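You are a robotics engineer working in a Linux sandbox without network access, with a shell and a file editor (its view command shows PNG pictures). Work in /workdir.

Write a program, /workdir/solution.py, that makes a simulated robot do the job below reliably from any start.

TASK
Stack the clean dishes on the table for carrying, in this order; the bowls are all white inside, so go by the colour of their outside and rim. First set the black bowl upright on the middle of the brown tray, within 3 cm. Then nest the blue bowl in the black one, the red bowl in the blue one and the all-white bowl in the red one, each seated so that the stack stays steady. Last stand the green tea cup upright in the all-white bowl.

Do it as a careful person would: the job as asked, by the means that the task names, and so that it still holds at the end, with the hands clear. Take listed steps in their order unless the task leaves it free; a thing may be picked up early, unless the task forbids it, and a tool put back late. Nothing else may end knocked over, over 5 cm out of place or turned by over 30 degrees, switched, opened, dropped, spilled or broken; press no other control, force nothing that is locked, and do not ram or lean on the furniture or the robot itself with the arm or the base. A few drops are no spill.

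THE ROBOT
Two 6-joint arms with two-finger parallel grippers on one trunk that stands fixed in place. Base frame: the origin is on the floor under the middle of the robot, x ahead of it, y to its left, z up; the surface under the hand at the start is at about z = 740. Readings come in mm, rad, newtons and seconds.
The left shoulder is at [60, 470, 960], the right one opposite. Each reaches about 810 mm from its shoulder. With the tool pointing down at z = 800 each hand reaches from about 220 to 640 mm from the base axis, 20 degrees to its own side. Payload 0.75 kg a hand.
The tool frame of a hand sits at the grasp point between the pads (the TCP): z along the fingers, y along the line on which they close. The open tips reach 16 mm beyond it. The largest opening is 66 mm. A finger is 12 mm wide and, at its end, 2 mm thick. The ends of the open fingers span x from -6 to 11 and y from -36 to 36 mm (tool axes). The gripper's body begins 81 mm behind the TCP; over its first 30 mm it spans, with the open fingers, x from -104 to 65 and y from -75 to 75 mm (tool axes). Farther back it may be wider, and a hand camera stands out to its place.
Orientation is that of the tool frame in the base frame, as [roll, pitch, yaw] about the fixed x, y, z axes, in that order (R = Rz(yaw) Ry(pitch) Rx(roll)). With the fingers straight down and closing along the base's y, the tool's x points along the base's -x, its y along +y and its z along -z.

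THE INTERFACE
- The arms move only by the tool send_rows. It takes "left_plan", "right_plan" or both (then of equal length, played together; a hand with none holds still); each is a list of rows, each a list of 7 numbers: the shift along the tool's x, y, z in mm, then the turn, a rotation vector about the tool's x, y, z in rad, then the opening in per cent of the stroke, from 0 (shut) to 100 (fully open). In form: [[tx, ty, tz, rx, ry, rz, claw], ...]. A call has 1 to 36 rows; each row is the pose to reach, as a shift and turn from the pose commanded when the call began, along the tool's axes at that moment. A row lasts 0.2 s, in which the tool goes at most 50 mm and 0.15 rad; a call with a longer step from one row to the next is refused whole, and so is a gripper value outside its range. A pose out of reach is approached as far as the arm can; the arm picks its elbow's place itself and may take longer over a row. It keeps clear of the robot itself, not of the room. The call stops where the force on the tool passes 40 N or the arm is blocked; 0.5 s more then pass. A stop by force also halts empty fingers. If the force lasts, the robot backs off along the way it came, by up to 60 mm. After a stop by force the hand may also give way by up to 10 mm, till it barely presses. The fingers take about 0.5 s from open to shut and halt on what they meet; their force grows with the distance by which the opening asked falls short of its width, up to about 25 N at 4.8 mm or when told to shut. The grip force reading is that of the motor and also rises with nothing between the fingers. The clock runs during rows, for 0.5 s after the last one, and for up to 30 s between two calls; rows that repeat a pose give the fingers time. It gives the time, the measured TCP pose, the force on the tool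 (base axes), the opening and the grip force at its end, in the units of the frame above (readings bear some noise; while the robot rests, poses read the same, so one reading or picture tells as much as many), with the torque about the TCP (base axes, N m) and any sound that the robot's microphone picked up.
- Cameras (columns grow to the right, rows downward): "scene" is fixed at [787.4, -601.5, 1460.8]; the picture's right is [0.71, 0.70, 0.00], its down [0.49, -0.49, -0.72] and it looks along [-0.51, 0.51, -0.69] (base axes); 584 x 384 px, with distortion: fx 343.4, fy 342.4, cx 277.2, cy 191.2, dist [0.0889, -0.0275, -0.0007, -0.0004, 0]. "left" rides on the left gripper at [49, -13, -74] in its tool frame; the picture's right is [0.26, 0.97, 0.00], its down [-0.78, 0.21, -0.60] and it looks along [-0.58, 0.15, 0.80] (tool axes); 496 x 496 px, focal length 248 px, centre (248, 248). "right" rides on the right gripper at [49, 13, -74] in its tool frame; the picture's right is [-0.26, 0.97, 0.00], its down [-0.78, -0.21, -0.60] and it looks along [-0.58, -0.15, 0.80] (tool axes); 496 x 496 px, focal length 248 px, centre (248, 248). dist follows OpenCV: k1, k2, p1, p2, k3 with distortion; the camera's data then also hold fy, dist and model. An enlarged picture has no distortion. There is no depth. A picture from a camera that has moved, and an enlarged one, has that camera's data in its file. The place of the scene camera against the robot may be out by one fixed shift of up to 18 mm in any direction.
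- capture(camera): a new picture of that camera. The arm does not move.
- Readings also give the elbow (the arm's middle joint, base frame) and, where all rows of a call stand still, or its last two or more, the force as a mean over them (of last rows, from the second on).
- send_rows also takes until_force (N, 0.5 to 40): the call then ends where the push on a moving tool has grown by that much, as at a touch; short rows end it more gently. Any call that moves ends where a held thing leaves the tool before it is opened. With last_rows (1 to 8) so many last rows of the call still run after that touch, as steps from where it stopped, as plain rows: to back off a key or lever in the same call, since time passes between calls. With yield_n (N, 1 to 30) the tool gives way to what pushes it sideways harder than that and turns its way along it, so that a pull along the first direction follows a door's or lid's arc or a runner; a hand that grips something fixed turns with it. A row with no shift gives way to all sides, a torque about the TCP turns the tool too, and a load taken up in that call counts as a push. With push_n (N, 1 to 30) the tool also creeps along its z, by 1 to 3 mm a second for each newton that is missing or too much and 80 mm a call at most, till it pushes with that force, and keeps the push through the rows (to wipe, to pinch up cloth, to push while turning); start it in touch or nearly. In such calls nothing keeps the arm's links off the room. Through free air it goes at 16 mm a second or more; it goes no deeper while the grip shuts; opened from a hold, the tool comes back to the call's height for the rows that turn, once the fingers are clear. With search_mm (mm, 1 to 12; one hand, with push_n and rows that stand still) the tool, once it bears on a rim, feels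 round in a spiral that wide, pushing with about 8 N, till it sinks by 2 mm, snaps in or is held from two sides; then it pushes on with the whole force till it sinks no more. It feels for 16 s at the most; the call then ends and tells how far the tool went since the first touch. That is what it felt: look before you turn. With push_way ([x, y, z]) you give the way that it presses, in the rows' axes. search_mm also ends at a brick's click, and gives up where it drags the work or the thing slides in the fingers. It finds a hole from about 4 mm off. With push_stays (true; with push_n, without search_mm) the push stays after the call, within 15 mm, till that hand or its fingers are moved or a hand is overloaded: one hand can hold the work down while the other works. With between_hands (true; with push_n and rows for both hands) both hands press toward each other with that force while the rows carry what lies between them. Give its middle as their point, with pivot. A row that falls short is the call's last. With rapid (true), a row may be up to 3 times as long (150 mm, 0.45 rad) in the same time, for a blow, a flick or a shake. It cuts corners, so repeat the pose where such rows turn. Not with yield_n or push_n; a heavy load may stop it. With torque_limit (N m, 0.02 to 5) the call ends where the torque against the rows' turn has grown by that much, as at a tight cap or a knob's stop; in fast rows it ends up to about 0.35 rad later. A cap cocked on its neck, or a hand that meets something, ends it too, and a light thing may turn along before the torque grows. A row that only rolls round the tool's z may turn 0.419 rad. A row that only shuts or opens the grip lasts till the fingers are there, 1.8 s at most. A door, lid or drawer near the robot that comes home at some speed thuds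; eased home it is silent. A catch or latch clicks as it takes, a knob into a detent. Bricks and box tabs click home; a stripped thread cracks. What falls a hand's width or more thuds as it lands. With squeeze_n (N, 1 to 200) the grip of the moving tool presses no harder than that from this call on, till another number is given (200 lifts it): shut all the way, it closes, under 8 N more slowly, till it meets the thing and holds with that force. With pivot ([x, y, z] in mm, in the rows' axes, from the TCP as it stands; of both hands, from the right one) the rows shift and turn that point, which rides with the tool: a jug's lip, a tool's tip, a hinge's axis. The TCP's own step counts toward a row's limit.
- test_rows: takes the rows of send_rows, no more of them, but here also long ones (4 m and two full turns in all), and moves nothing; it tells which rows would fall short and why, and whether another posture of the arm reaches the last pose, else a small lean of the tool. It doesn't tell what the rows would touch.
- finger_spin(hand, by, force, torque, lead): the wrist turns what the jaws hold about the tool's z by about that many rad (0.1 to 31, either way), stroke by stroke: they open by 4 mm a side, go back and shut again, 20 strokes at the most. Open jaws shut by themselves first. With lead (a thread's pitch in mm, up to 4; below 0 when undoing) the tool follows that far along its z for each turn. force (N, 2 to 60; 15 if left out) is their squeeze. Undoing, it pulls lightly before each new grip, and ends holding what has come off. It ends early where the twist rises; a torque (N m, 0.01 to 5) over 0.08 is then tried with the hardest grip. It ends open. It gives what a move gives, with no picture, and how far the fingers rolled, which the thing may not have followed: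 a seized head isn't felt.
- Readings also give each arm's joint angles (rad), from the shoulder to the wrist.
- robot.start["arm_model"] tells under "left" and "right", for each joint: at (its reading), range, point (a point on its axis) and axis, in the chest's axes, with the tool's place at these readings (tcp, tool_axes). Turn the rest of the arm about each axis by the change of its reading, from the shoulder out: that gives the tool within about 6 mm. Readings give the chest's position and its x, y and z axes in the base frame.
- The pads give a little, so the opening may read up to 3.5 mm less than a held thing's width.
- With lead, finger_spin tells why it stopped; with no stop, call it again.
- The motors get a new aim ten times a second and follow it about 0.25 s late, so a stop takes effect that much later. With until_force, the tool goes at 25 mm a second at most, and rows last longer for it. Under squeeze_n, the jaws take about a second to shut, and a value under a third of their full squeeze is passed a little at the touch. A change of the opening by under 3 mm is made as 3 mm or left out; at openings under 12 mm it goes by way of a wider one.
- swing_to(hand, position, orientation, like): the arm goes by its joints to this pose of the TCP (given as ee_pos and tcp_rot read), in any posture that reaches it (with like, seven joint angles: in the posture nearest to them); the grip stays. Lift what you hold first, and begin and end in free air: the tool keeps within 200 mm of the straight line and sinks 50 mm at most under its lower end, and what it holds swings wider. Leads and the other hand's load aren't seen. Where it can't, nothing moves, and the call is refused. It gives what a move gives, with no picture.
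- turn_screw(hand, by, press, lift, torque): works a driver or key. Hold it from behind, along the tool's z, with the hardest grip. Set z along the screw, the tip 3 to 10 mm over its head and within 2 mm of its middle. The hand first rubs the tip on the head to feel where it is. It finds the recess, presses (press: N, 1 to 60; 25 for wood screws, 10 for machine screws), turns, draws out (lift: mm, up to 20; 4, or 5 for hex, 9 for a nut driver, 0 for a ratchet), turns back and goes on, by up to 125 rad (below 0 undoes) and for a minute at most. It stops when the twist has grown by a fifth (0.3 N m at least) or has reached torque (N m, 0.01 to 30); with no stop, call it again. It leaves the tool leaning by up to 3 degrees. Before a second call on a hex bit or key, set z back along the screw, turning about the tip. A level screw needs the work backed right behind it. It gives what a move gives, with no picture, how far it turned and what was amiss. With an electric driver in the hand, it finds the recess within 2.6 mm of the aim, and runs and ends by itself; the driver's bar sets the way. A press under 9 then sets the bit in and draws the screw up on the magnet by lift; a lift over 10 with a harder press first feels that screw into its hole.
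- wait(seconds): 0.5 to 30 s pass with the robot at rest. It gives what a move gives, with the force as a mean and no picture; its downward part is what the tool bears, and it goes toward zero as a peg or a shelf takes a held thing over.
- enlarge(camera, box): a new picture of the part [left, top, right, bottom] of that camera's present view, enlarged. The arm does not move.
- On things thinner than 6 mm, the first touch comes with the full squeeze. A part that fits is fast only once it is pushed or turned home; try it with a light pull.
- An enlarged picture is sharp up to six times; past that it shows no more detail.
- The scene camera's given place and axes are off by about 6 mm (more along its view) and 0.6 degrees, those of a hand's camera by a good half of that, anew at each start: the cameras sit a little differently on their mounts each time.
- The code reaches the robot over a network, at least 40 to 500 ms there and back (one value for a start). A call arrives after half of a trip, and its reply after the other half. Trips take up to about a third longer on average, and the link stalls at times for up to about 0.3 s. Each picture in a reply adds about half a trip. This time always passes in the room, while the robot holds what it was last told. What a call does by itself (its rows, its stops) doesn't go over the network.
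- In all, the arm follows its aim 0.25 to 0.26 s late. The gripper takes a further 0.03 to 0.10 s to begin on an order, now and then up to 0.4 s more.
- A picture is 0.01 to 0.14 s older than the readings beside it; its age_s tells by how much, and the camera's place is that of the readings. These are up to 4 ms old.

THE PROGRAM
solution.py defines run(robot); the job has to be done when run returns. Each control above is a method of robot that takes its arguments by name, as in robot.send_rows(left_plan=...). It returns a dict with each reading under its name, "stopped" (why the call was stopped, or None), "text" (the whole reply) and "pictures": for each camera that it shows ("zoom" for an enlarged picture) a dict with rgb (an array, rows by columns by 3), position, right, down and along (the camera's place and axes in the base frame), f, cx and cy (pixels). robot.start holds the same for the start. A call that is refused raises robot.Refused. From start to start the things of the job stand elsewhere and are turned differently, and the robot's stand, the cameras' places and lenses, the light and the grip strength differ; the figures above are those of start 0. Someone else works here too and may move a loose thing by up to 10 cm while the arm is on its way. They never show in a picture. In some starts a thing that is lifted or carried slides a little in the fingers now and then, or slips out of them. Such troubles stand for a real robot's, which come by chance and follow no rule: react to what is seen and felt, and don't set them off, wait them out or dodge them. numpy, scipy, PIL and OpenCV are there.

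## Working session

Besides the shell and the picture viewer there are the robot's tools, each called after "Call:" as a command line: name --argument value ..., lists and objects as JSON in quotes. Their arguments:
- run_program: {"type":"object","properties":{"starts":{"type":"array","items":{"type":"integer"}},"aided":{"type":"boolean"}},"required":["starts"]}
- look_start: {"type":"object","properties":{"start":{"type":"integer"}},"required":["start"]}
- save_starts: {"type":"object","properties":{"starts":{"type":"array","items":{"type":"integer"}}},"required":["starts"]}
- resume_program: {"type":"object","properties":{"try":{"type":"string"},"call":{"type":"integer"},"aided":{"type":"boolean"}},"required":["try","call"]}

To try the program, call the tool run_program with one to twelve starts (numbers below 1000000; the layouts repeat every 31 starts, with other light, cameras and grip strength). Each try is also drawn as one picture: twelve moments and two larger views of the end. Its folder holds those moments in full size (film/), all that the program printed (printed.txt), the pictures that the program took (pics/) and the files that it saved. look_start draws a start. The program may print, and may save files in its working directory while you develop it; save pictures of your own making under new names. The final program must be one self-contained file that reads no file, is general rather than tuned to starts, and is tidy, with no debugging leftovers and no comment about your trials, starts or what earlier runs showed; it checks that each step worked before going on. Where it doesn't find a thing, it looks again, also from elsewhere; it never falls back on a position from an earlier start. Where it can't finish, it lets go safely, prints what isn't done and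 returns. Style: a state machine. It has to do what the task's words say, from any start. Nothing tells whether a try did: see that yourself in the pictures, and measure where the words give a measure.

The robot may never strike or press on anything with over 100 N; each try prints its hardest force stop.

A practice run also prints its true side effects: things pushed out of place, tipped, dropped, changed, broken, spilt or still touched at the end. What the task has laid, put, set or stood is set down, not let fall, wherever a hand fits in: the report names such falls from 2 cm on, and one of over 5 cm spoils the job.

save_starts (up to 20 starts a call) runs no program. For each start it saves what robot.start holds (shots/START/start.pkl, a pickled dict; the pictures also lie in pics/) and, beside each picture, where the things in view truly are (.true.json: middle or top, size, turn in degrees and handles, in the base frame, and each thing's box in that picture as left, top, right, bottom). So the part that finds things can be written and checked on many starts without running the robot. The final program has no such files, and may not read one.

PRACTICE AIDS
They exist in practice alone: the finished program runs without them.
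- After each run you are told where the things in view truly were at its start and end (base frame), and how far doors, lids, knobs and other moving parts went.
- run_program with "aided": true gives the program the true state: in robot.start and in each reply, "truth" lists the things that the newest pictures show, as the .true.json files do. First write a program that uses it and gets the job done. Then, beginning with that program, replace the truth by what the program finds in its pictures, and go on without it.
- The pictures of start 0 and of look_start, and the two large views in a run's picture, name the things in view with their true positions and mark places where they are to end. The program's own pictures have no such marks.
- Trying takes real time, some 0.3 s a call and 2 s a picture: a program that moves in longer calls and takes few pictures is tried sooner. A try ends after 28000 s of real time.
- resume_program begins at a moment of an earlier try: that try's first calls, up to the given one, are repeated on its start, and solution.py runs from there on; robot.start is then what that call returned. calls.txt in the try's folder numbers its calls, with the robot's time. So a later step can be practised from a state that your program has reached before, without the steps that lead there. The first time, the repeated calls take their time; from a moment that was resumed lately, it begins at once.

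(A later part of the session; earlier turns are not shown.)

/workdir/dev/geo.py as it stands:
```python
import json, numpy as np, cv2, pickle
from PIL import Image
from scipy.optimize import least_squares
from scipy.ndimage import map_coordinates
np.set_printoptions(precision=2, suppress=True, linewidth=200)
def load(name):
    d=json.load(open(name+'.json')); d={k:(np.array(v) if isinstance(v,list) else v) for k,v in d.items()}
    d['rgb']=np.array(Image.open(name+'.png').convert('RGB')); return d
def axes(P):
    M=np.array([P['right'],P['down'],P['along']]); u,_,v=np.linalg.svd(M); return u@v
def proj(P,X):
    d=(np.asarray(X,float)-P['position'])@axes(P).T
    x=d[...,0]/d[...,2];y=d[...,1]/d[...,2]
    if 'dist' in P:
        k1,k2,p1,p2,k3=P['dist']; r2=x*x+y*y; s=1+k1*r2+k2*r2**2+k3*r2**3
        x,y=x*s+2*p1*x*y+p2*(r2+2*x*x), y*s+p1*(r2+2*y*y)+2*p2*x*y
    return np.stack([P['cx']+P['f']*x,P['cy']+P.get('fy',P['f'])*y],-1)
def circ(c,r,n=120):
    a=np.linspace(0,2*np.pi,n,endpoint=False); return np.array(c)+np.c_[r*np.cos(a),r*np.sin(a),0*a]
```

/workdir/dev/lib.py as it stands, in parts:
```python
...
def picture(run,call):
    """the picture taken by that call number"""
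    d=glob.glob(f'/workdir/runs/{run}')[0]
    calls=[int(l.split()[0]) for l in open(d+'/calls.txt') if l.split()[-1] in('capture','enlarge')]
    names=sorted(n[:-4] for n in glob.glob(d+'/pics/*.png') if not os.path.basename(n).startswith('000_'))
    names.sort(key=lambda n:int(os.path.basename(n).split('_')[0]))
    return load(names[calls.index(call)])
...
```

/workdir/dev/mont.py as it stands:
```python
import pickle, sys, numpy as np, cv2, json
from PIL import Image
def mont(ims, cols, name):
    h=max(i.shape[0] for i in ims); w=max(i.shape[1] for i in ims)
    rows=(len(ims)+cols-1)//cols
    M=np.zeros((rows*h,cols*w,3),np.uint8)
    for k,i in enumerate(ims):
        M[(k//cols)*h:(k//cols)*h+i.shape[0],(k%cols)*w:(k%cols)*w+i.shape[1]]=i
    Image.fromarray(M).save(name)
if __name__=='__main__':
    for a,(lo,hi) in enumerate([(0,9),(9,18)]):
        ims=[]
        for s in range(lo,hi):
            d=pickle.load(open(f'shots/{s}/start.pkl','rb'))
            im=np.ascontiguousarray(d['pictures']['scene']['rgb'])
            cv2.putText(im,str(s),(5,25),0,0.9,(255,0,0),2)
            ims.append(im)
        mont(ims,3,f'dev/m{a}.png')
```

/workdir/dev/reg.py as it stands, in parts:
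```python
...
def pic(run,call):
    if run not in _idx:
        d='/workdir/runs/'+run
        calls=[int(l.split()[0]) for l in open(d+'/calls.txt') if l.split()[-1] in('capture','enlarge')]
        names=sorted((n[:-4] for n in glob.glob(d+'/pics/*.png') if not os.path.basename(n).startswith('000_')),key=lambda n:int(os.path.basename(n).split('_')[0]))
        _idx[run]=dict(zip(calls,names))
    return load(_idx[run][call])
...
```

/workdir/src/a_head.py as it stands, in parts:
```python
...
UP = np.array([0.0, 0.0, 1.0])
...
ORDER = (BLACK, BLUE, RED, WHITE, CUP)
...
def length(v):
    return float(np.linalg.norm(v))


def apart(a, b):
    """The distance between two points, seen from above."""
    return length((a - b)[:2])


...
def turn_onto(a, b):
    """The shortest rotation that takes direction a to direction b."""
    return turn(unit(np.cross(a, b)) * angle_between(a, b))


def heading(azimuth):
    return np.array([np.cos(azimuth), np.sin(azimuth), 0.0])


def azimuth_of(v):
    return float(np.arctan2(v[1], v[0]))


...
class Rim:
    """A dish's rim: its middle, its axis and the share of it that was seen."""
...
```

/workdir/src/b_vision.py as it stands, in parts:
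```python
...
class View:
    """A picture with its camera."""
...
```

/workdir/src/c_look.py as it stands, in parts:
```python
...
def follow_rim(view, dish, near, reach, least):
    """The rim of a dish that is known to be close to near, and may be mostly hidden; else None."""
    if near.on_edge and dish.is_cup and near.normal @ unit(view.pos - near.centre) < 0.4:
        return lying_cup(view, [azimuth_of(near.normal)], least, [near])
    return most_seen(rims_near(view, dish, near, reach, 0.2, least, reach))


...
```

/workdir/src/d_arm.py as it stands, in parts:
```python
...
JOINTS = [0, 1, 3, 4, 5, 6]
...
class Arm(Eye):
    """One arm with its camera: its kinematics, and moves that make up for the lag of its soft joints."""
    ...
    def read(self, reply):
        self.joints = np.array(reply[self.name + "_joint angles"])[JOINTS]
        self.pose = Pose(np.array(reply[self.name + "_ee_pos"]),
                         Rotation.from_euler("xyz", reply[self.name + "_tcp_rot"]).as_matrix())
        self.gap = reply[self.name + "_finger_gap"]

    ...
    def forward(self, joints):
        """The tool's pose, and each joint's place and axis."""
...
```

```bash
cd /workdir && f(){ sed -n "/$2/,\$p" runs/029_start$1/trace.txt | grep -v -E "find_dishes (black|blue|red|white)|stack_fault|find_stack" | cut -c1-175 | head -$3; }; echo == 165; f 165 "green right\|green left" 50; echo == 172; f 172 "MISHAP green" 34;
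```

```text
== 165
    green right az -206/-130 f-1 p-0.60 c2.6 tray [378.9 -80.9 760. ] cans [array([744., 136., 862.])] shift [0.  0.  2.2]
WATCH #211 t362
REACH #214 t371
   #216 reach green [620. -79. 799.] d[ -4.  17. -14.] n8.5 s0.88  TRUE [628 -84 778]t0y178
STRADDLE #216 t377
   #218 straddle green [623. -65. 802.] d[ 3. 14.  3.] n12.3 s0.34 togo [-15.7   3.2  32.2] TRUE [630 -81 778]t1y178
   SETBACK a move was stopped (out of reach)
RECOVER #218 t381
SURVEY #220 t387
   #224 find_dishes green [627. -93. 813.] d[-11. -15. -17.] n0.2 s0.94  TRUE [630 -81 778]t0y178
CHOOSE #226 t396
    green right az -206/-130 f1 p0.60 c2.6 tray [378.9 -80.9 760. ] cans [array([744., 136., 862.])] shift [0.  0.  2.2]
WATCH #226 t396
REACH #229 t404
   #232 reach green [621. -75. 799.] d[ -6.  18. -14.] n8.8 s0.96  TRUE [630 -81 778]t0y178
STRADDLE #232 t415
   #234 straddle green [626. -59. 810.] d[ 5. 16. 10.] n8.3 s0.90 togo [15.7 -0.2 32.4] TRUE [634 -76 778]t0y178
   #236 straddle green NONE  TRUE [656 -50 778]t0y178
   SETBACK the fingers don't get round the green tea cup's rim
RECOVER #236 t422
SURVEY #238 t427
   #243 find_dishes green [652. -62. 813.] d[-10. -13. -16.] n0.2 s0.94  TRUE [656 -50 778]t0y178
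CHOOSE #245 t440
    green right az -86/-130 f1 p-0.75 c5.1 tray [378.9 -80.9 760. ] cans [array([744., 136., 862.])] shift [0.  0.  2.2]
WATCH #245 t440
REACH #248 t449
   #250 reach green [650. -31. 816.] d[-2. 31.  3.] n8.3 s0.94  TRUE [656 -50 778]t0y178
STRADDLE #250 t456
   #252 straddle green [651. -33. 819.] d[ 1. -1.  3.] n8.5 s0.67 togo [-4.5 -3.8 29.4] TRUE [656 -50 778]t0y178
   #254 straddle green [654. -40. 817.] d[ 3. -8. -2.] n8.9 s0.95 togo [35.5 -9.5 29. ] TRUE [656 -50 778]t0y178
   #256 straddle green [650. -34. 816.] d[-4.  6. -2.] n8.8 s0.58 togo [6.4 8.2 3.4] TRUE [656 -50 778]t0y178
   #258 straddle green [652. -39. 817.] d[ 3. -5.  2.] n8.7 s0.87 togo [28.6 -9.9 22.3] TRUE [656 -50 778]t0y178
   #260 straddle green [654. -42. 816.] d[ 1. -3. -1.] n8.9 s0.64 togo [47.  -3.8 30.6] TRUE [656 -50 778]t0y178
   #262 straddle green [651. -38. 816.] d[-3.  4. -0.] n8.7 s0.85 togo [24.6  2.1 13. ] TRUE [656 -50 778]t0y178
   #264 straddle green [652. -39. 817.] d[ 1. -2.  1.] n8.7 s0.92 togo [31.8 -3.9 20.9] TRUE [656 -50 778]t0y178
   #266 straddle green [651. -37. 816.] d[-1.  2. -1.] n8.7 s0.83 togo [20.4  2.6 12.7] TRUE [656 -50 778]t0y178
   SETBACK the fingers don't get round the green tea cup's rim
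RECOVER #266 t478
SURVEY #268 t484
   #272 find_dishes green [652. -63. 813.] d[-10. -13. -17.] n0.2 s0.94  TRUE [656 -50 778]t0y178
CHOOSE #274 t493
    green right az -206/-130 f1 p0.75 c5.3 tray [378.9 -80.9 760. ] cans [array([744., 136., 862.])] shift [0.  0.  2.2]
WATCH #274 t493
REACH #277 t502
   #280 reach green [641. -40. 795.] d[-11.  22. -18.] n8.9 s0.92  TRUE [656 -50 778]t0y178
STRADDLE #280 t513
   #282 straddle green [647. -24. 807.] d[ 6. 16. 12.] n8.3 s0.88 togo [17.4 -1.8 36.8] TRUE [660 -45 778]t0y178
   #284 straddle green NONE  TRUE [682 -11 778]t0y178
   SETBACK the fingers don't get round the green tea cup's rim
RECOVER #284 t520
== 172
   MISHAP green 0.5765930970251988 [492.7  57.6 968.5]
   SETBACK a move was stopped (practice mishap)
RECOVER #238 t394
SURVEY #238 t394
SEARCH #250 t404
   #252 lying green at [362.  19. 884.] ['[510.  70. 775.] n[-99.  11.   5.] s0.00'] 0.3s TRUE [545  80 778]t59y-152
CHOOSE #252 t404
    green left az 0/0 f-1 p-0.60 c4.4 tray [363.7  18.2 760. ] cans [array([720., 272., 862.])] shift [ 0.   0.  -9.6]
REACH #252 t404
   #254 reach green [512.  65. 799.] d[ 1. -5. 24.] n61.5 s0.92  TRUE [545  80 778]t59y-152
CLASP #254 t420
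   SETBACK a move was stopped (out of reach)
RECOVER #254 t420
SURVEY #256 t426
SEARCH #267 t430
   #269 lying green at [362.  19. 884.] [] 3.8s TRUE [358  36 823]t1y11 [357  36 801]t0y30
   #271 lying green at [510.  70. 800.] ['[512.  71. 775.] n[-99.  13.   5.] s0.00'] 0.5s TRUE [545  80 778]t59y-152
CHOOSE #271 t430
    green left az 0/0 f-1 p-0.60 c4.4 tray [363.7  18.2 760. ] cans [array([720., 272., 862.])] shift [ 0.   0.  -9.6]
REACH #271 t430
   #273 reach green [511.  66. 800.] d[-1. -6. 25.] n61.7 s0.92  TRUE [545  80 778]t59y-152
CLASP #273 t450
   SETBACK a move was stopped (out of reach)
RECOVER #273 t450
SURVEY #275 t455
SEARCH #286 t460
   #288 lying green at [362.  19. 884.] ['[510.  70. 775.] n[-99.  10.   5.] s0.00'] 0.4s TRUE [545  80 778]t59y-152
CHOOSE #288 t460
    green left az 0/0 f-1 p-0.60 c4.4 tray [363.7  18.2 760. ] cans [array([720., 272., 862.])] shift [ 0.   0.  -9.6]
REACH #288 t460
   #290 reach green [512.  66. 799.] d[ 2. -5. 24.] n61.4 s0.92  TRUE [545  80 778]t59y-152
CLASP #290 t477
   SETBACK a move was stopped (out of reach)
RECOVER #290 t477
```

```bash
cd /workdir && f(){ sed -n "/$2/,\$p" runs/029_start$1/trace.txt | grep -v -E "find_dishes (black|blue|red|white)|stack_fault|find_stack" | cut -c1-175 | head -$3; }; echo == 169; f 169 "MISHAP green" 10; grep "start165\|^ *21[6-8] \|^ *23[2-6] " runs/029_start165/forces.txt; cd dev; python - <<'E'
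from lib import *
ims=[]
for run,calls in (('029_start165',[216,218,232,234,236]),('029_start172',[252,254])):
    for c in calls:
        im=picture(run,c)['rgb']; im=np.ascontiguousarray(cv2.resize(im,(380,380*im.shape[0]//im.shape[1]),interpolation=cv2.INTER_AREA)); cv2.putText(im,str(c),(4,18),0,.6,(0,255,0),2); ims.append(np.pad(im,((0,380-len(im)),(0,0),(0,0))))
mont(ims,4,'m.png')
E
```

```text
== 169
   MISHAP green 0.6766632610293896 [444.1  47.7 982.8]
   SETBACK a move was stopped (practice mishap)
RECOVER #218 t318
SURVEY #218 t318
   #222 find_dishes green [664. -31. 779.] d[-37.  14. -50.] n22.4 s0.94  TRUE [611 -11 771]t87y-90
   #226 find_dishes green [663. -31. 778.] d[ -8. -41. -51.] n22.3 s0.94  TRUE [611 -11 771]t87y-90
   #227 find_dishes green [663. -31. 778.] d[  3.  63. -51.] n22.3 s0.96  TRUE [611 -11 771]t87y-90
SEARCH #230 t328
   #232 lying green at [339.  80. 885.] [] 2.3s TRUE [326  96 830]t1y20 [326  96 809]t0y-30
   #234 lying green at [444.  48. 800.] [] 4.2s TRUE 
217 right -19.5 -13.7 3.0 0.614 0.888 1.051 0.168 0.668 -0.654 42.0 13
233 right -20.1 -14.7 6.1 0.614 0.881 1.073 0.175 0.656 2.477 42.0 12
235 right -19.9 -17.2 13.0 0.628 1.004 0.855 0.164 0.703 2.505 42.0 5
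```

View /workdir/dev/m.png

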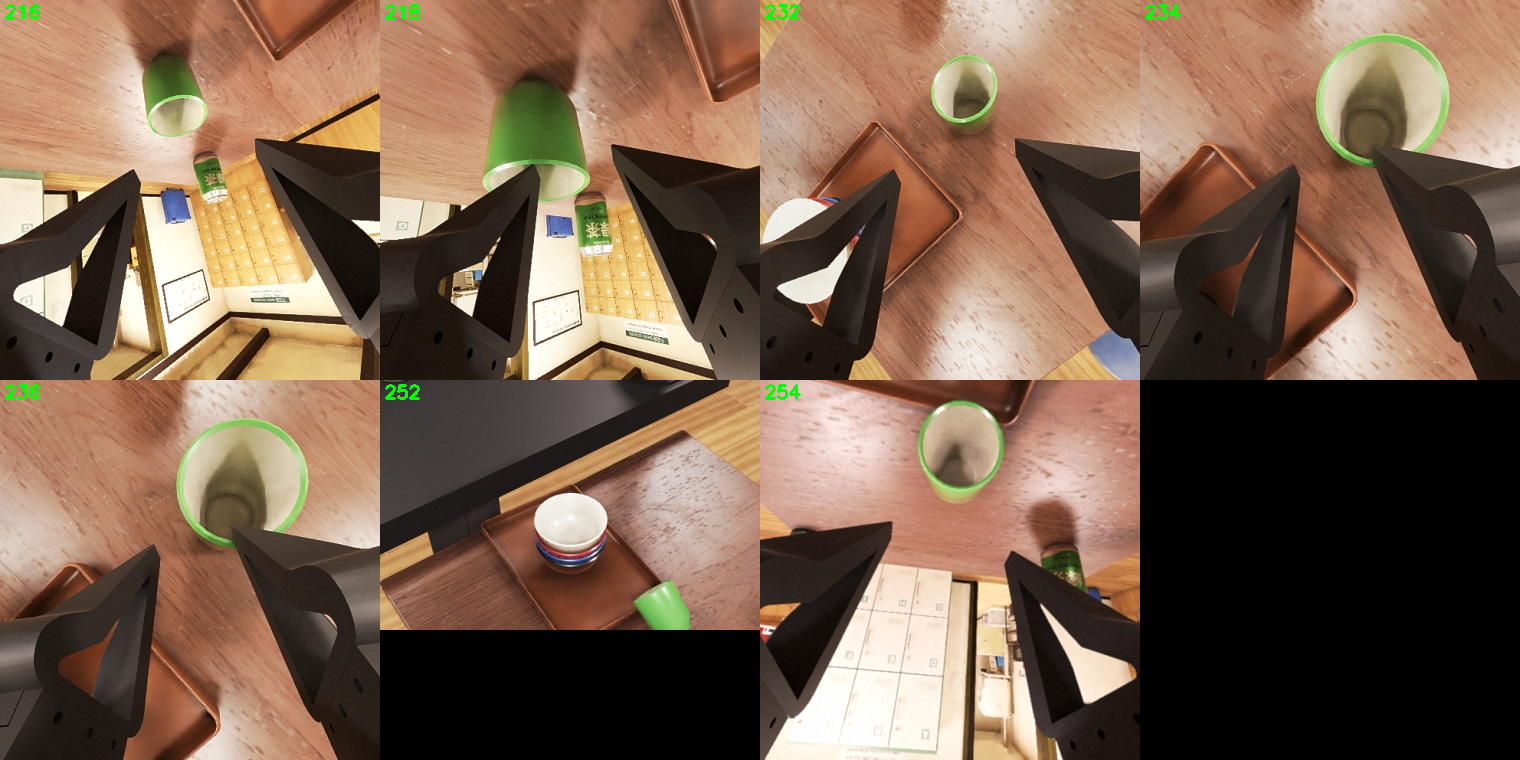

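```bash
cd /workdir/dev && awk '$1>=249 && $1<=266' ../runs/029_start165/forces.txt; python - <<'E'
from lib import *
st=pickle.load(open('/workdir/shots/0/start.pkl','rb')); print(np.array(st['arm_model']['right']['range'])[JOINTS])
E
cat > t44.py <<'E'
from lib import *
from reg import pic
import re
from multiprocessing import Pool
D={d.colour:d for d in ORDER}
def vec(s): return np.array([float(x) for x in s.split()])
cases=[]
for f in sorted(glob.glob('/workdir/runs/02[0569]*/trace.txt')):
    L=open(f).read().split('\n'); run=f.split('/')[-2]; plan=None
    for i,l in enumerate(L):
        m=re.match(r'\s+(\w+) (left|right) az (\S+)/\S+ f(\S+) p(\S+)',l)
        if m: plan=m.groups()
        m=re.match(r'\s+#(\d+) reach (\w+) \[(.*?)\].*TRUE \[(.*?)\]t0y',l)
        if m:
            k=re.match(r'\s+#(\d+) straddle (\w+) \[(.*?)\].*TRUE \[(.*?)\]',L[i+2])
            if k and length(vec(k[4])-vec(m[4]))<8: cases.append((run,m[2],plan,int(m[1]),vec(m[3]),int(k[1]),vec(k[3]),vec(m[4])))
def one(c):
    run,col,plan,c0,p0,c1,p1,true=c; v0,v1=View(pic(run,c0)),View(pic(run,c1))
    r0=follow_rim(v0,D[col],Rim(p0,UP),20,.4)
    if r0 is None: return
    r1=follow_rim(v1,D[col],Rim(p1,r0.normal),20,.3)
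    if r1 is None: return
    move=v1.pos-v0.pos; pred=turn_onto(UP,r0.normal)@move-move
    sh=np.array([60,470 if plan[1]=='left' else -470,960.]); out=heading(azimuth_of(true-sh))
    return np.r_[r1.centre-r0.centre,pred,r0.tilt,float(plan[4]),apart(true,sh),r0.normal@out,(r0.centre-true)@out,r0.centre[2]-true[2]-D[col].height/2]
with Pool(2) as P: R=np.array([r for r in P.map(one,cases) if r is not None])
np.save('appr.npy',R); d,p=R[:,:3],R[:,3:6]; print(len(R),'tilt',np.degrees(np.percentile(R[:,6],[50,90,99,100])))
for k in (0,-.5,-1,-1.3,1): print(k,np.percentile(np.linalg.norm(d-k*p,axis=1),[50,90,99]), 'z',np.percentile((d-k*p)[:,2],[1,10,50,90,99]))
for lo,hi in((0,450),(450,550),(550,620),(620,800)):
    m=(R[:,8]>lo)&(R[:,8]<=hi); print(lo,m.sum(),'n.out',np.degrees(np.percentile(R[m,9],[5,50,95])),'out',np.percentile(R[m,10],[5,50,95]),'z',np.percentile(R[m,11],[5,50,95]))
E
python t44.py
```

```text
249 right -11.1 -8.9 3.0 0.744 0.672 1.293 -0.67 0.674 1.115 66.0 22
251 right -11.3 -12.2 4.2 0.763 1.091 0.705 -0.719 0.833 0.995 42.0 10
253 right -11.7 -9.9 -2.3 0.737 1.192 0.435 -0.658 0.909 0.895 42.0 6
255 right -1.9 -1.5 1.2 0.724 1.203 0.529 -0.689 0.862 0.894 42.0 7
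257 right -10.4 -11.6 -3.0 0.74 1.215 0.422 -0.672 0.906 0.929 42.0 4
259 right -9.1 -7.6 -4.3 0.726 1.18 0.44 -0.672 0.901 0.883 42.0 6
261 right 3.0 4.3 4.3 0.724 1.204 0.473 -0.679 0.878 0.906 42.0 7
263 right 26.8 23.5 -5.8 0.735 1.203 0.449 -0.695 0.895 0.927 42.0 5
265 right 6.6 7.2 -3.6 0.726 1.197 0.494 -0.677 0.873 0.902 42.0 6
[[-3.05  3.05]
 [-1.82  1.22]
 [ 0.03  3.11]
 [-3.05  3.05]
 [-1.83  2.2 ]
 [-3.05  3.05]]Traceback (most recent call last):
  File "/workdir/dev/t44.py", line 16, in <module>
    if k and length(vec(k[4])-vec(m[4]))<8: cases.append((run,m[2],plan,int(m[1]),vec(m[3]),int(k[1]),vec(k[3]),vec(m[4])))
                              ~~~^^^^^^
  File "/workdir/dev/t44.py", line 6, in vec
    def vec(s): return np.array([float(x) for x in s.split()])
                                 ~~~~~^^^
ValueError: could not convert string to float: '782]t53y149'
```

```bash
cd /workdir/dev && sed -i 's/TRUE \\\[(\.\*?)\\\]/TRUE \\[([^]]*)\\]/g' t44.py && python t44.py
```

```text
250 tilt [2.88 5.41 8.76 9.27]
0 [ 5.6  12.02 17.88] z [-4.79 -2.79 -0.27  1.95 10.53]
-0.5 [ 3.7   7.14 13.2 ] z [-3.3  -2.02 -0.34  1.38  6.58]
-1 [ 2.36  4.91 11.5 ] z [-2.34 -1.46 -0.21  1.02  3.33]
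-1.3 [ 2.5   5.51 13.06] z [-2.92 -1.37 -0.21  0.95  2.74]
1 [10.4  20.8  31.72] z [-8.59 -4.51 -0.46  3.43 15.33]
0 101 n.out [-2.57 -0.29  3.25] out [-19.74   1.21  13.5 ] z [-10.82   0.47  10.17]
450 57 n.out [-2.16 -0.05  3.19] out [-16.39   0.53   9.35] z [-10.98  -1.     8.73]
550 36 n.out [-2.01  0.45  3.54] out [-9.41 -1.5   4.38] z [-10.15  -1.15   4.94]
620 56 n.out [-1.07  0.65  3.02] out [-8.14 -0.33  8.56] z [-16.35  -1.69   7.65]
```

```bash
cd /workdir && sed -n "/MISHAP red/,\$p" runs/029_start163/trace.txt | grep -v -E "find_dishes (white|green)|straddle|^(STRADDLE|PINCH|LIFT|RECOVER|LOWER|AIM)|   F " | cut -c1-190 | head -105
```

```text
   MISHAP red 0.9638079247930011 [366.2 156.2 962.4]
   SETBACK a move was stopped (practice mishap)
SURVEY #131 t199
   #136 find_dishes red [475. 254. 807.] d[-12.  10.  -8.] n15.2 s0.76  TRUE [418 220 800]t87y-58 [465 240 780]t16y99
   #143 stack_fault blue NONE  TRUE [418 220 800]t87y-58 [402 208 788]t73y79
SEARCH #143 t207
   #145 lying red at [373. 181. 844.] ['[473. 255. 805.] n[19. 19. 96.] s0.78'] 0.3s TRUE [418 220 800]t87y-58 [465 240 780]t16y99
CHOOSE #145 t207
    red left az 152/137 f1 p0.00 c1.0 tray [368.3 174.6 760. ] cans [array([672., 344., 862.])] shift [ 0.   0.  -5.1]
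WATCH #145 t207
REACH #145 t207
   #147 reach red [466. 248. 803.] d[-8. -7. -2.] n14.2 s0.68  TRUE [418 220 800]t87y-58 [402 208 788]t73y79
   SETBACK the fingers don't get round the red bowl's rim
SURVEY #151 t226
   #155 find_dishes red [475. 253. 808.] d[-12.   9.  -7.] n15.2 s0.78  TRUE [418 220 800]t87y-58 [465 240 780]t16y99
   #163 stack_fault blue NONE  TRUE [418 220 800]t87y-58 [402 208 788]t73y79
SEARCH #163 t230
   #165 lying red at [373. 181. 844.] ['[474. 254. 806.] n[18. 19. 96.] s0.80'] 0.2s TRUE [418 220 800]t87y-58 [465 240 780]t16y99
CHOOSE #165 t230
    red left az 152/137 f-1 p0.00 c1.0 tray [368.3 174.6 760. ] cans [array([672., 344., 862.])] shift [ 0.   0.  -5.1]
WATCH #165 t230
REACH #165 t230
   #167 reach red [466. 248. 803.] d[-8. -7. -3.] n14.4 s0.67  TRUE [418 220 800]t87y-58 [402 208 788]t73y79
   SETBACK the fingers don't get round the red bowl's rim
SURVEY #177 t260
   #181 find_dishes red [479. 239. 807.] d[-5.  6. -9.] n7.6 s0.95  TRUE [416 208 796]t79y-39 [472 229 779]t8y104
   #184 stack_fault blue NONE  TRUE [416 208 796]t79y-39 [402 197 788]t73y76
CHOOSE #184 t266
    red left az 121/137 f-1 p0.00 c0.8 tray [368.3 174.6 760. ] cans [array([672., 344., 862.])] shift [ 0.   0.  -5.1]
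WATCH #184 t266
REACH #184 t266
   #186 reach red [470. 235. 801.] d[-10.  -4.  -6.] n6.7 s0.74  TRUE [416 208 796]t79y-39 [402 197 788]t73y76
   #195 held_rim red [470. 228. 823.] d[ 2.  4. -3.] n8.0 s0.44  TRUE [470 230 799]t9y105 [398 196 790]t51y0
   #195 held_rim red [470. 228. 823.] d[ 4.  5. -4.] n8.0 s0.44  TRUE [470 230 799]t9y105 [398 196 790]t51y0
   #195 held_rim red [470. 228. 823.] d[-0.  2. -3.] n8.0 s0.43  TRUE [470 230 799]t9y105 [398 196 790]t51y0
   #195 held_rim red NONE  TRUE [470 230 799]t9y105 [398 196 790]t51y0
   #195 held_rim red NONE  TRUE [470 230 799]t9y105
   #195 held_rim red NONE  TRUE [470 230 799]t9y105 [398 196 790]t51y0
   #195 held_rim red NONE  TRUE [470 230 799]t9y105
   #195 held_rim red NONE  TRUE [470 230 799]t9y105 [398 196 790]t51y0
   #195 held_rim red NONE  TRUE [470 230 799]t9y105
CARRY #195 t287
   #197 held_rim red [375. 183. 925.] d[ 0. -0. -0.] n6.4 s0.45  TRUE [372 185 898]t8y122 [398 196 790]t51y0
STEP_ASIDE #197 t296
WATCH #198 t300
   #201 find_stack blue NONE  TRUE [398 196 790]t51y0 [388 190 782]t52y56
   #204 find_stack blue NONE  TRUE [398 196 790]t51y0 [388 190 782]t52y56
   #207 find_stack blue NONE  TRUE [398 196 790]t51y0 [388 190 782]t52y56
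   #210 find_stack blue NONE  TRUE [398 196 790]t51y0 [388 190 782]t52y56
   SETBACK the stack isn't to be seen
LAY_ASIDE #210 t313
CARRY #211 t318
   #213 held_rim red [404. 355. 919.] d[ 0. -0. -0.] n6.7 s0.44  TRUE [406 354 895]t8y97
   #213 held_rim red [404. 355. 919.] d[ 3.  1. -0.] n6.7 s0.44  TRUE [406 354 895]t8y97
   #213 held_rim red [404. 355. 919.] d[-3. -2. -1.] n6.7 s0.44  TRUE [406 354 895]t8y97
   #213 held_rim red NONE  TRUE [406 354 895]t8y97
   #213 held_rim red NONE  TRUE [406 354 895]t8y97
   #213 held_rim red NONE  TRUE [406 354 895]t8y97
   #213 held_rim red NONE  TRUE [406 354 895]t8y97
   #213 held_rim red NONE  TRUE [406 354 895]t8y97
   #213 held_rim red NONE  TRUE [406 354 895]t8y97
SET_DOWN #215 t330
   SETBACK the red bowl doesn't come to rest
   #229 held_rim red [405. 356. 810.] d[-0.  0.  2.] n5.0 s0.41  TRUE [409 359 785]t6y97
   #229 held_rim red NONE  TRUE [409 359 785]t6y97
   #229 held_rim red [405. 356. 810.] d[-3. -1.  1.] n4.9 s0.41  TRUE [409 359 785]t6y97
   #229 held_rim red NONE  TRUE [409 359 785]t6y97
   #229 held_rim red NONE  TRUE [409 359 785]t6y97
   #229 held_rim red NONE  TRUE [409 359 785]t6y97
   #229 held_rim red NONE  TRUE [409 359 785]t6y97
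   #229 held_rim red NONE  TRUE [409 359 785]t6y97
   #229 held_rim red NONE  TRUE [409 359 785]t6y97
CARRY #229 t346
   #231 held_rim red [405. 356. 899.] d[ 0. -0. -0.] n6.4 s0.41  TRUE [407 356 874]t8y97
   #231 held_rim red [405. 356. 899.] d[ 3.  1. -0.] n6.4 s0.42  TRUE [407 356 874]t8y97
   #231 held_rim red [405. 356. 899.] d[-3. -1. -1.] n6.4 s0.42  TRUE [407 356 874]t8y97
   #231 held_rim red NONE  TRUE [407 356 874]t8y97
   #231 held_rim red NONE  TRUE [407 356 874]t8y97
   #231 held_rim red NONE  TRUE [407 356 874]t8y97
   #231 held_rim red NONE  TRUE [407 356 874]t8y97
   #231 held_rim red NONE  TRUE [407 356 874]t8y97
   #231 held_rim red NONE  TRUE [407 356 874]t8y97
SET_DOWN #233 t360
   SETBACK the red bowl doesn't come to rest
LAY_ASIDE #245 t375
CARRY #245 t375
   #247 held_rim red [407. 358. 900.] d[-0.  0.  1.] n5.8 s0.39  TRUE [409 357 877]t7y98
   #247 held_rim red [407. 358. 901.] d[3. 2. 1.] n5.8 s0.39  TRUE [409 357 877]t7y98
   #247 held_rim red [407. 358. 900.] d[-3. -1.  0.] n5.8 s0.40  TRUE [409 357 877]t7y98
   #247 held_rim red NONE  TRUE [409 357 877]t7y98
   #247 held_rim red NONE  TRUE [409 357 877]t7y98
   #247 held_rim red NONE  TRUE [409 357 877]t7y98
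   #247 held_rim red NONE  TRUE [409 357 877]t7y98
   #247 held_rim red NONE  TRUE [409 357 877]t7y98
   #247 held_rim red NONE  TRUE [409 357 877]t7y98
SET_DOWN #249 t387
RELEASE #256 t395
SURVEY #260 t407
   #263 find_dishes red [409. 360. 800.] d[-12.  13. -16.] n0.4 s0.91  TRUE [405 353 771]t0y98
   #266 stack_fault blue NONE  TRUE [398 196 790]t51y0 [388 190 782]t52y56
CHOOSE #266 t407
    red left az 103/137 f-1 p0.00 c0.6 tray [368.3 174.6 760. ] cans [array([672., 344., 862.])] shift [ 0.   0.  -5.1]
WATCH #266 t407
   #269 find_stack blue NONE  TRUE [405 353 771]t0y98
   #270 find_stack blue NONE  TRUE [398 196 790]t51y0 [388 190 782]t52y56
```

```bash
cd /workdir && sed -n "/^SET_DOWN #215/,+3p" runs/029_start163/trace.txt | cut -c1-150; awk '$1>=213 && $1<=228' runs/029_start163/lags.txt | cut -d' ' -f1,17-22 | head -0; python - <<'E'
import sys; sys.path.insert(0,'/workdir/dev')
from lib import *
class R: pass
r=R(); r.start=pickle.load(open('/workdir/shots/0/start.pkl','rb')); arms=[]; arms+=[Arm(r,h,arms) for h in('left','right')]
for l in open('/workdir/runs/029_start163/lags.txt'):
    w=np.array([float(x) for x in l.split()])
    if 213<w[0]<229: b,want,got,cmd,last=w[4:].reshape(5,6); print(int(w[0]),[round(arms[0].forward(q)[0].pos[2],1) for q in (want,got,cmd)],end='; ')
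E
echo; sed -n "/^CHOOSE #266/,\$p" runs/029_start163/trace.txt | grep -v -E "find_dishes (white|green|red)|straddle|^(STRADDLE|PINCH|LIFT|RECOVER|LOWER|AIM)|   F |NONE" | cut -c1-170 | head -60
```

```text
SET_DOWN #215 t330
   SETBACK the red bowl doesn't come to rest
   F [-3.   0.1 -1.7] gap 7.9 z 782.8
RECOVER #227 t345
214 [np.float64(832.6), np.float64(831.9), np.float64(827.5)]; 215 [np.float64(816.7), np.float64(815.5), np.float64(812.2)]; 216 [np.float64(811.8), np.float64(811.5), np.float64(808.4)]; 217 [np.float64(808.1), np.float64(808.2), np.float64(804.9)]; 218 [np.float64(804.4), np.float64(805.6), np.float64(801.3)]; 219 [np.float64(801.1), np.float64(802.4), np.float64(797.7)]; 220 [np.float64(796.8), np.float64(800.9), np.float64(793.3)]; 221 [np.float64(793.0), np.float64(799.4), np.float64(790.1)]; 222 [np.float64(789.6), np.float64(796.6), np.float64(786.5)]; 223 [np.float64(785.8), np.float64(794.0), np.float64(782.8)]; 224 [np.float64(782.2), np.float64(789.9), np.float64(779.2)]; 225 [np.float64(777.8), np.float64(785.3), np.float64(774.9)]; 226 [np.float64(774.7), np.float64(781.8), np.float64(771.1)]; 228 [np.float64(812.8), np.float64(812.6), np.float64(821.1)]; 
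CHOOSE #266 t407
    red left az 103/137 f-1 p0.00 c0.6 tray [368.3 174.6 760. ] cans [array([672., 344., 862.])] shift [ 0.   0.  -5.1]
WATCH #266 t407
   SETBACK the stack isn't to be seen
SURVEY #276 t423
SEARCH #288 t427
   #290 lying blue at [373. 181. 821.] ['[429. 209. 815.] n[70. 34. 63.] s0.93'] 0.3s TRUE [398 196 790]t51y0 [388 190 782]t52y56
CHOOSE #290 t427
    blue left az 205/137 f-1 p0.00 c1.2 tray [368.3 174.6 760. ] cans [array([672., 344., 862.])] shift [ 0.   0.  -5.1]
WATCH #290 t427
REACH #290 t427
   #293 reach blue [418. 212. 804.] d[-10.   3. -11.] n49.3 s0.87  TRUE [398 196 790]t51y0 [388 190 782]t52y56
   #300 held_rim blue [422. 207. 871.] d[5. 3. 9.] n52.9 s0.26  TRUE [401 196 848]t51y0 [391 191 839]t52y55
CARRY #300 t460
   #302 held_rim blue [368. 183. 896.] d[ 4. -4. -9.] n1.5 s0.32  TRUE [369 188 869]t3y-58 [368 187 855]t4y-22
STEP_ASIDE #302 t470
WATCH #303 t476
   SETBACK the stack isn't to be seen
LAY_ASIDE #319 t492
CARRY #320 t497
   #322 held_rim blue [521.  -4. 898.] d[ 0.  0. -0.] n0.3 s0.33  TRUE [522  -1 872]t4y-61 [521  -2 858]t4y-25
SET_DOWN #324 t510
RELEASE #328 t514
SURVEY #332 t527
   #335 find_dishes blue [535.  -2. 813.] d[-2.  1. -2.] n0.8 s0.95  TRUE [530 -10 784]t0y-61 [530 -10 771]t0y-25
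CHOOSE #339 t527
    blue left az 135/137 f1 p0.00 c0.9 tray [368.3 174.6 760. ] cans [array([672., 344., 862.])] shift [ 0.   0.  -5.1]
WATCH #339 t527
REACH #339 t527
   #341 reach blue [530.  -8. 811.] d[-5. -6. -2.] n2.2 s0.91  TRUE [530 -10 784]t0y-61 [530 -10 771]t0y-25
   #348 held_rim blue [523. -10. 819.] d[ 1. -0.  2.] n2.2 s0.62  TRUE [526  -6 792]t1y-60 [523  -4 773]t7y-24
CARRY #348 t550
   #350 held_rim blue [372. 185. 902.] d[-1.  1. -1.] n2.2 s0.60  TRUE [372 189 874]t1y-57
STEP_ASIDE #350 t556
WATCH #351 t560
   SETBACK the stack isn't to be seen
LAY_ASIDE #363 t572
CARRY #364 t577
   #366 held_rim blue [520.  -5. 898.] d[ 0. -0. -0.] n2.3 s0.63  TRUE [522  -2 871]t0y-61 [509   8 771]t0y-22
SET_DOWN #372 t593
RELEASE #377 t598
SURVEY #381 t609
   #384 find_dishes blue [516.  18. 814.] d[ 0. -0. -2.] n0.8 s0.92  TRUE [511  11 784]t0y-61 [511  11 771]t0y-25
CHOOSE #388 t609
    blue left az 135/137 f-1 p0.00 c0.6 tray [368.3 174.6 760. ] cans [array([672., 344., 862.])] shift [ 0.   0.  -5.1]
WATCH #388 t609
REACH #388 t609
   #390 reach blue [509.  11. 810.] d[-7. -7. -3.] n2.6 s0.78  TRUE [511  11 784]t0y-61 [511  11 771]t0y-25
   #405 held_rim blue [510.   5. 832.] d[-1.  3. -1.] n2.5 s0.42  TRUE [513  10 806]t1y-60 [511  12 771]t0y-24
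   #405 held_rim blue [510.   5. 832.] d[-4.  0. -1.] n2.5 s0.42  TRUE [513  10 806]t1y-60 [511  12 771]t0y-24
CARRY #405 t637
   #407 held_rim blue [374. 182. 903.] d[ 0.  0. -0.] n2.6 s0.44  TRUE [375 187 876]t0y-57
   #407 held_rim blue [374. 182. 903.] d[-2. -3. -1.] n2.6 s0.44  TRUE [375 187 876]t0y-57
STEP_ASIDE #407 t645
WATCH #408 t652
   SETBACK the stack isn't to be seen
LAY_ASIDE #424 t667
CARRY #425 t672
   #427 held_rim blue [521.  -6. 893.] d[ 0. -0.  0.] n2.7 s0.44  TRUE [523  -2 866]t0y-61 [511  12 771]t0y-24
   #427 held_rim blue [521.  -6. 893.] d[-3. -3. -1.] n2.7 s0.44  TRUE [523  -2 866]t0y-61 [511  12 771]t0y-24
```

```bash
cd /workdir/dev && python - <<'E'
from lib import *
import re
class R: pass
r=R(); r.start=pickle.load(open('/workdir/shots/0/start.pkl','rb')); arms=[]; arms+=[Arm(r,h,arms) for h in('left','right')]
n=0
for f in sorted(glob.glob('/workdir/runs/02[569]*/lags.txt')):
    tr=open(f.replace('lags','trace')).read()
    rows={int(l.split()[0]):np.array([float(x) for x in l.split()]) for l in open(f)}
    for m in re.finditer(r'SET_DOWN #(\d+)',tr):
        c=int(m[1])+1; seq=[]
        while c in rows and rows[c][2]==0:
            w=rows[c]; a=arms[0 if w[1]>0 else 1]; b,want,got,cmd,last=w[4:].reshape(5,6); seq.append(a.forward(got)[0].pos[2]-a.forward(want)[0].pos[2]); c+=1
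        nxt=tr[m.end():m.end()+60]
        if 'sight black' in nxt or 'sight' not in nxt:
            n+=1
            if n%2: print(f.split('/')[-2][:3],f.split('/')[-2][9:],m[1],' '.join('%.0f'%x for x in seq))
E
```

```text
025 128 25 -0 0 -0 2 6
025 134 27 -1 0 0 2 3 8
025 136 41 0 -1 2 1 4 9
025 138 27 -0 -1 -1 1 4
025 140 27 -1 -0 0 0 4 8
025 142 41 0 0 -1 3 7
026 143 29 -0 1 4 6
026 156 32 1 -0 2 3 5
026 157 41 -1 1 -1 -1 1 4
026 160 27 -0 0 -0 1 3 5 10
026 161 148 -1 -1 -0 0 3
026 162 27 -2 0 -1 -0 4
029 163 215 -0 0 1 1 4 6 7 8 8 7 7
029 163 249 0 1 1 2 4 7
029 163 372 4 4 6 11
029 164 29 -0 -1 0 5
029 166 52 0 -0 0 5 7
029 167 25 -1 -1 0 1 5
029 169 52 -0 -1 -1 1 2 6
029 171 27 -1 -3 -0 1 5
029 173 28 0 0 1 5 7
```

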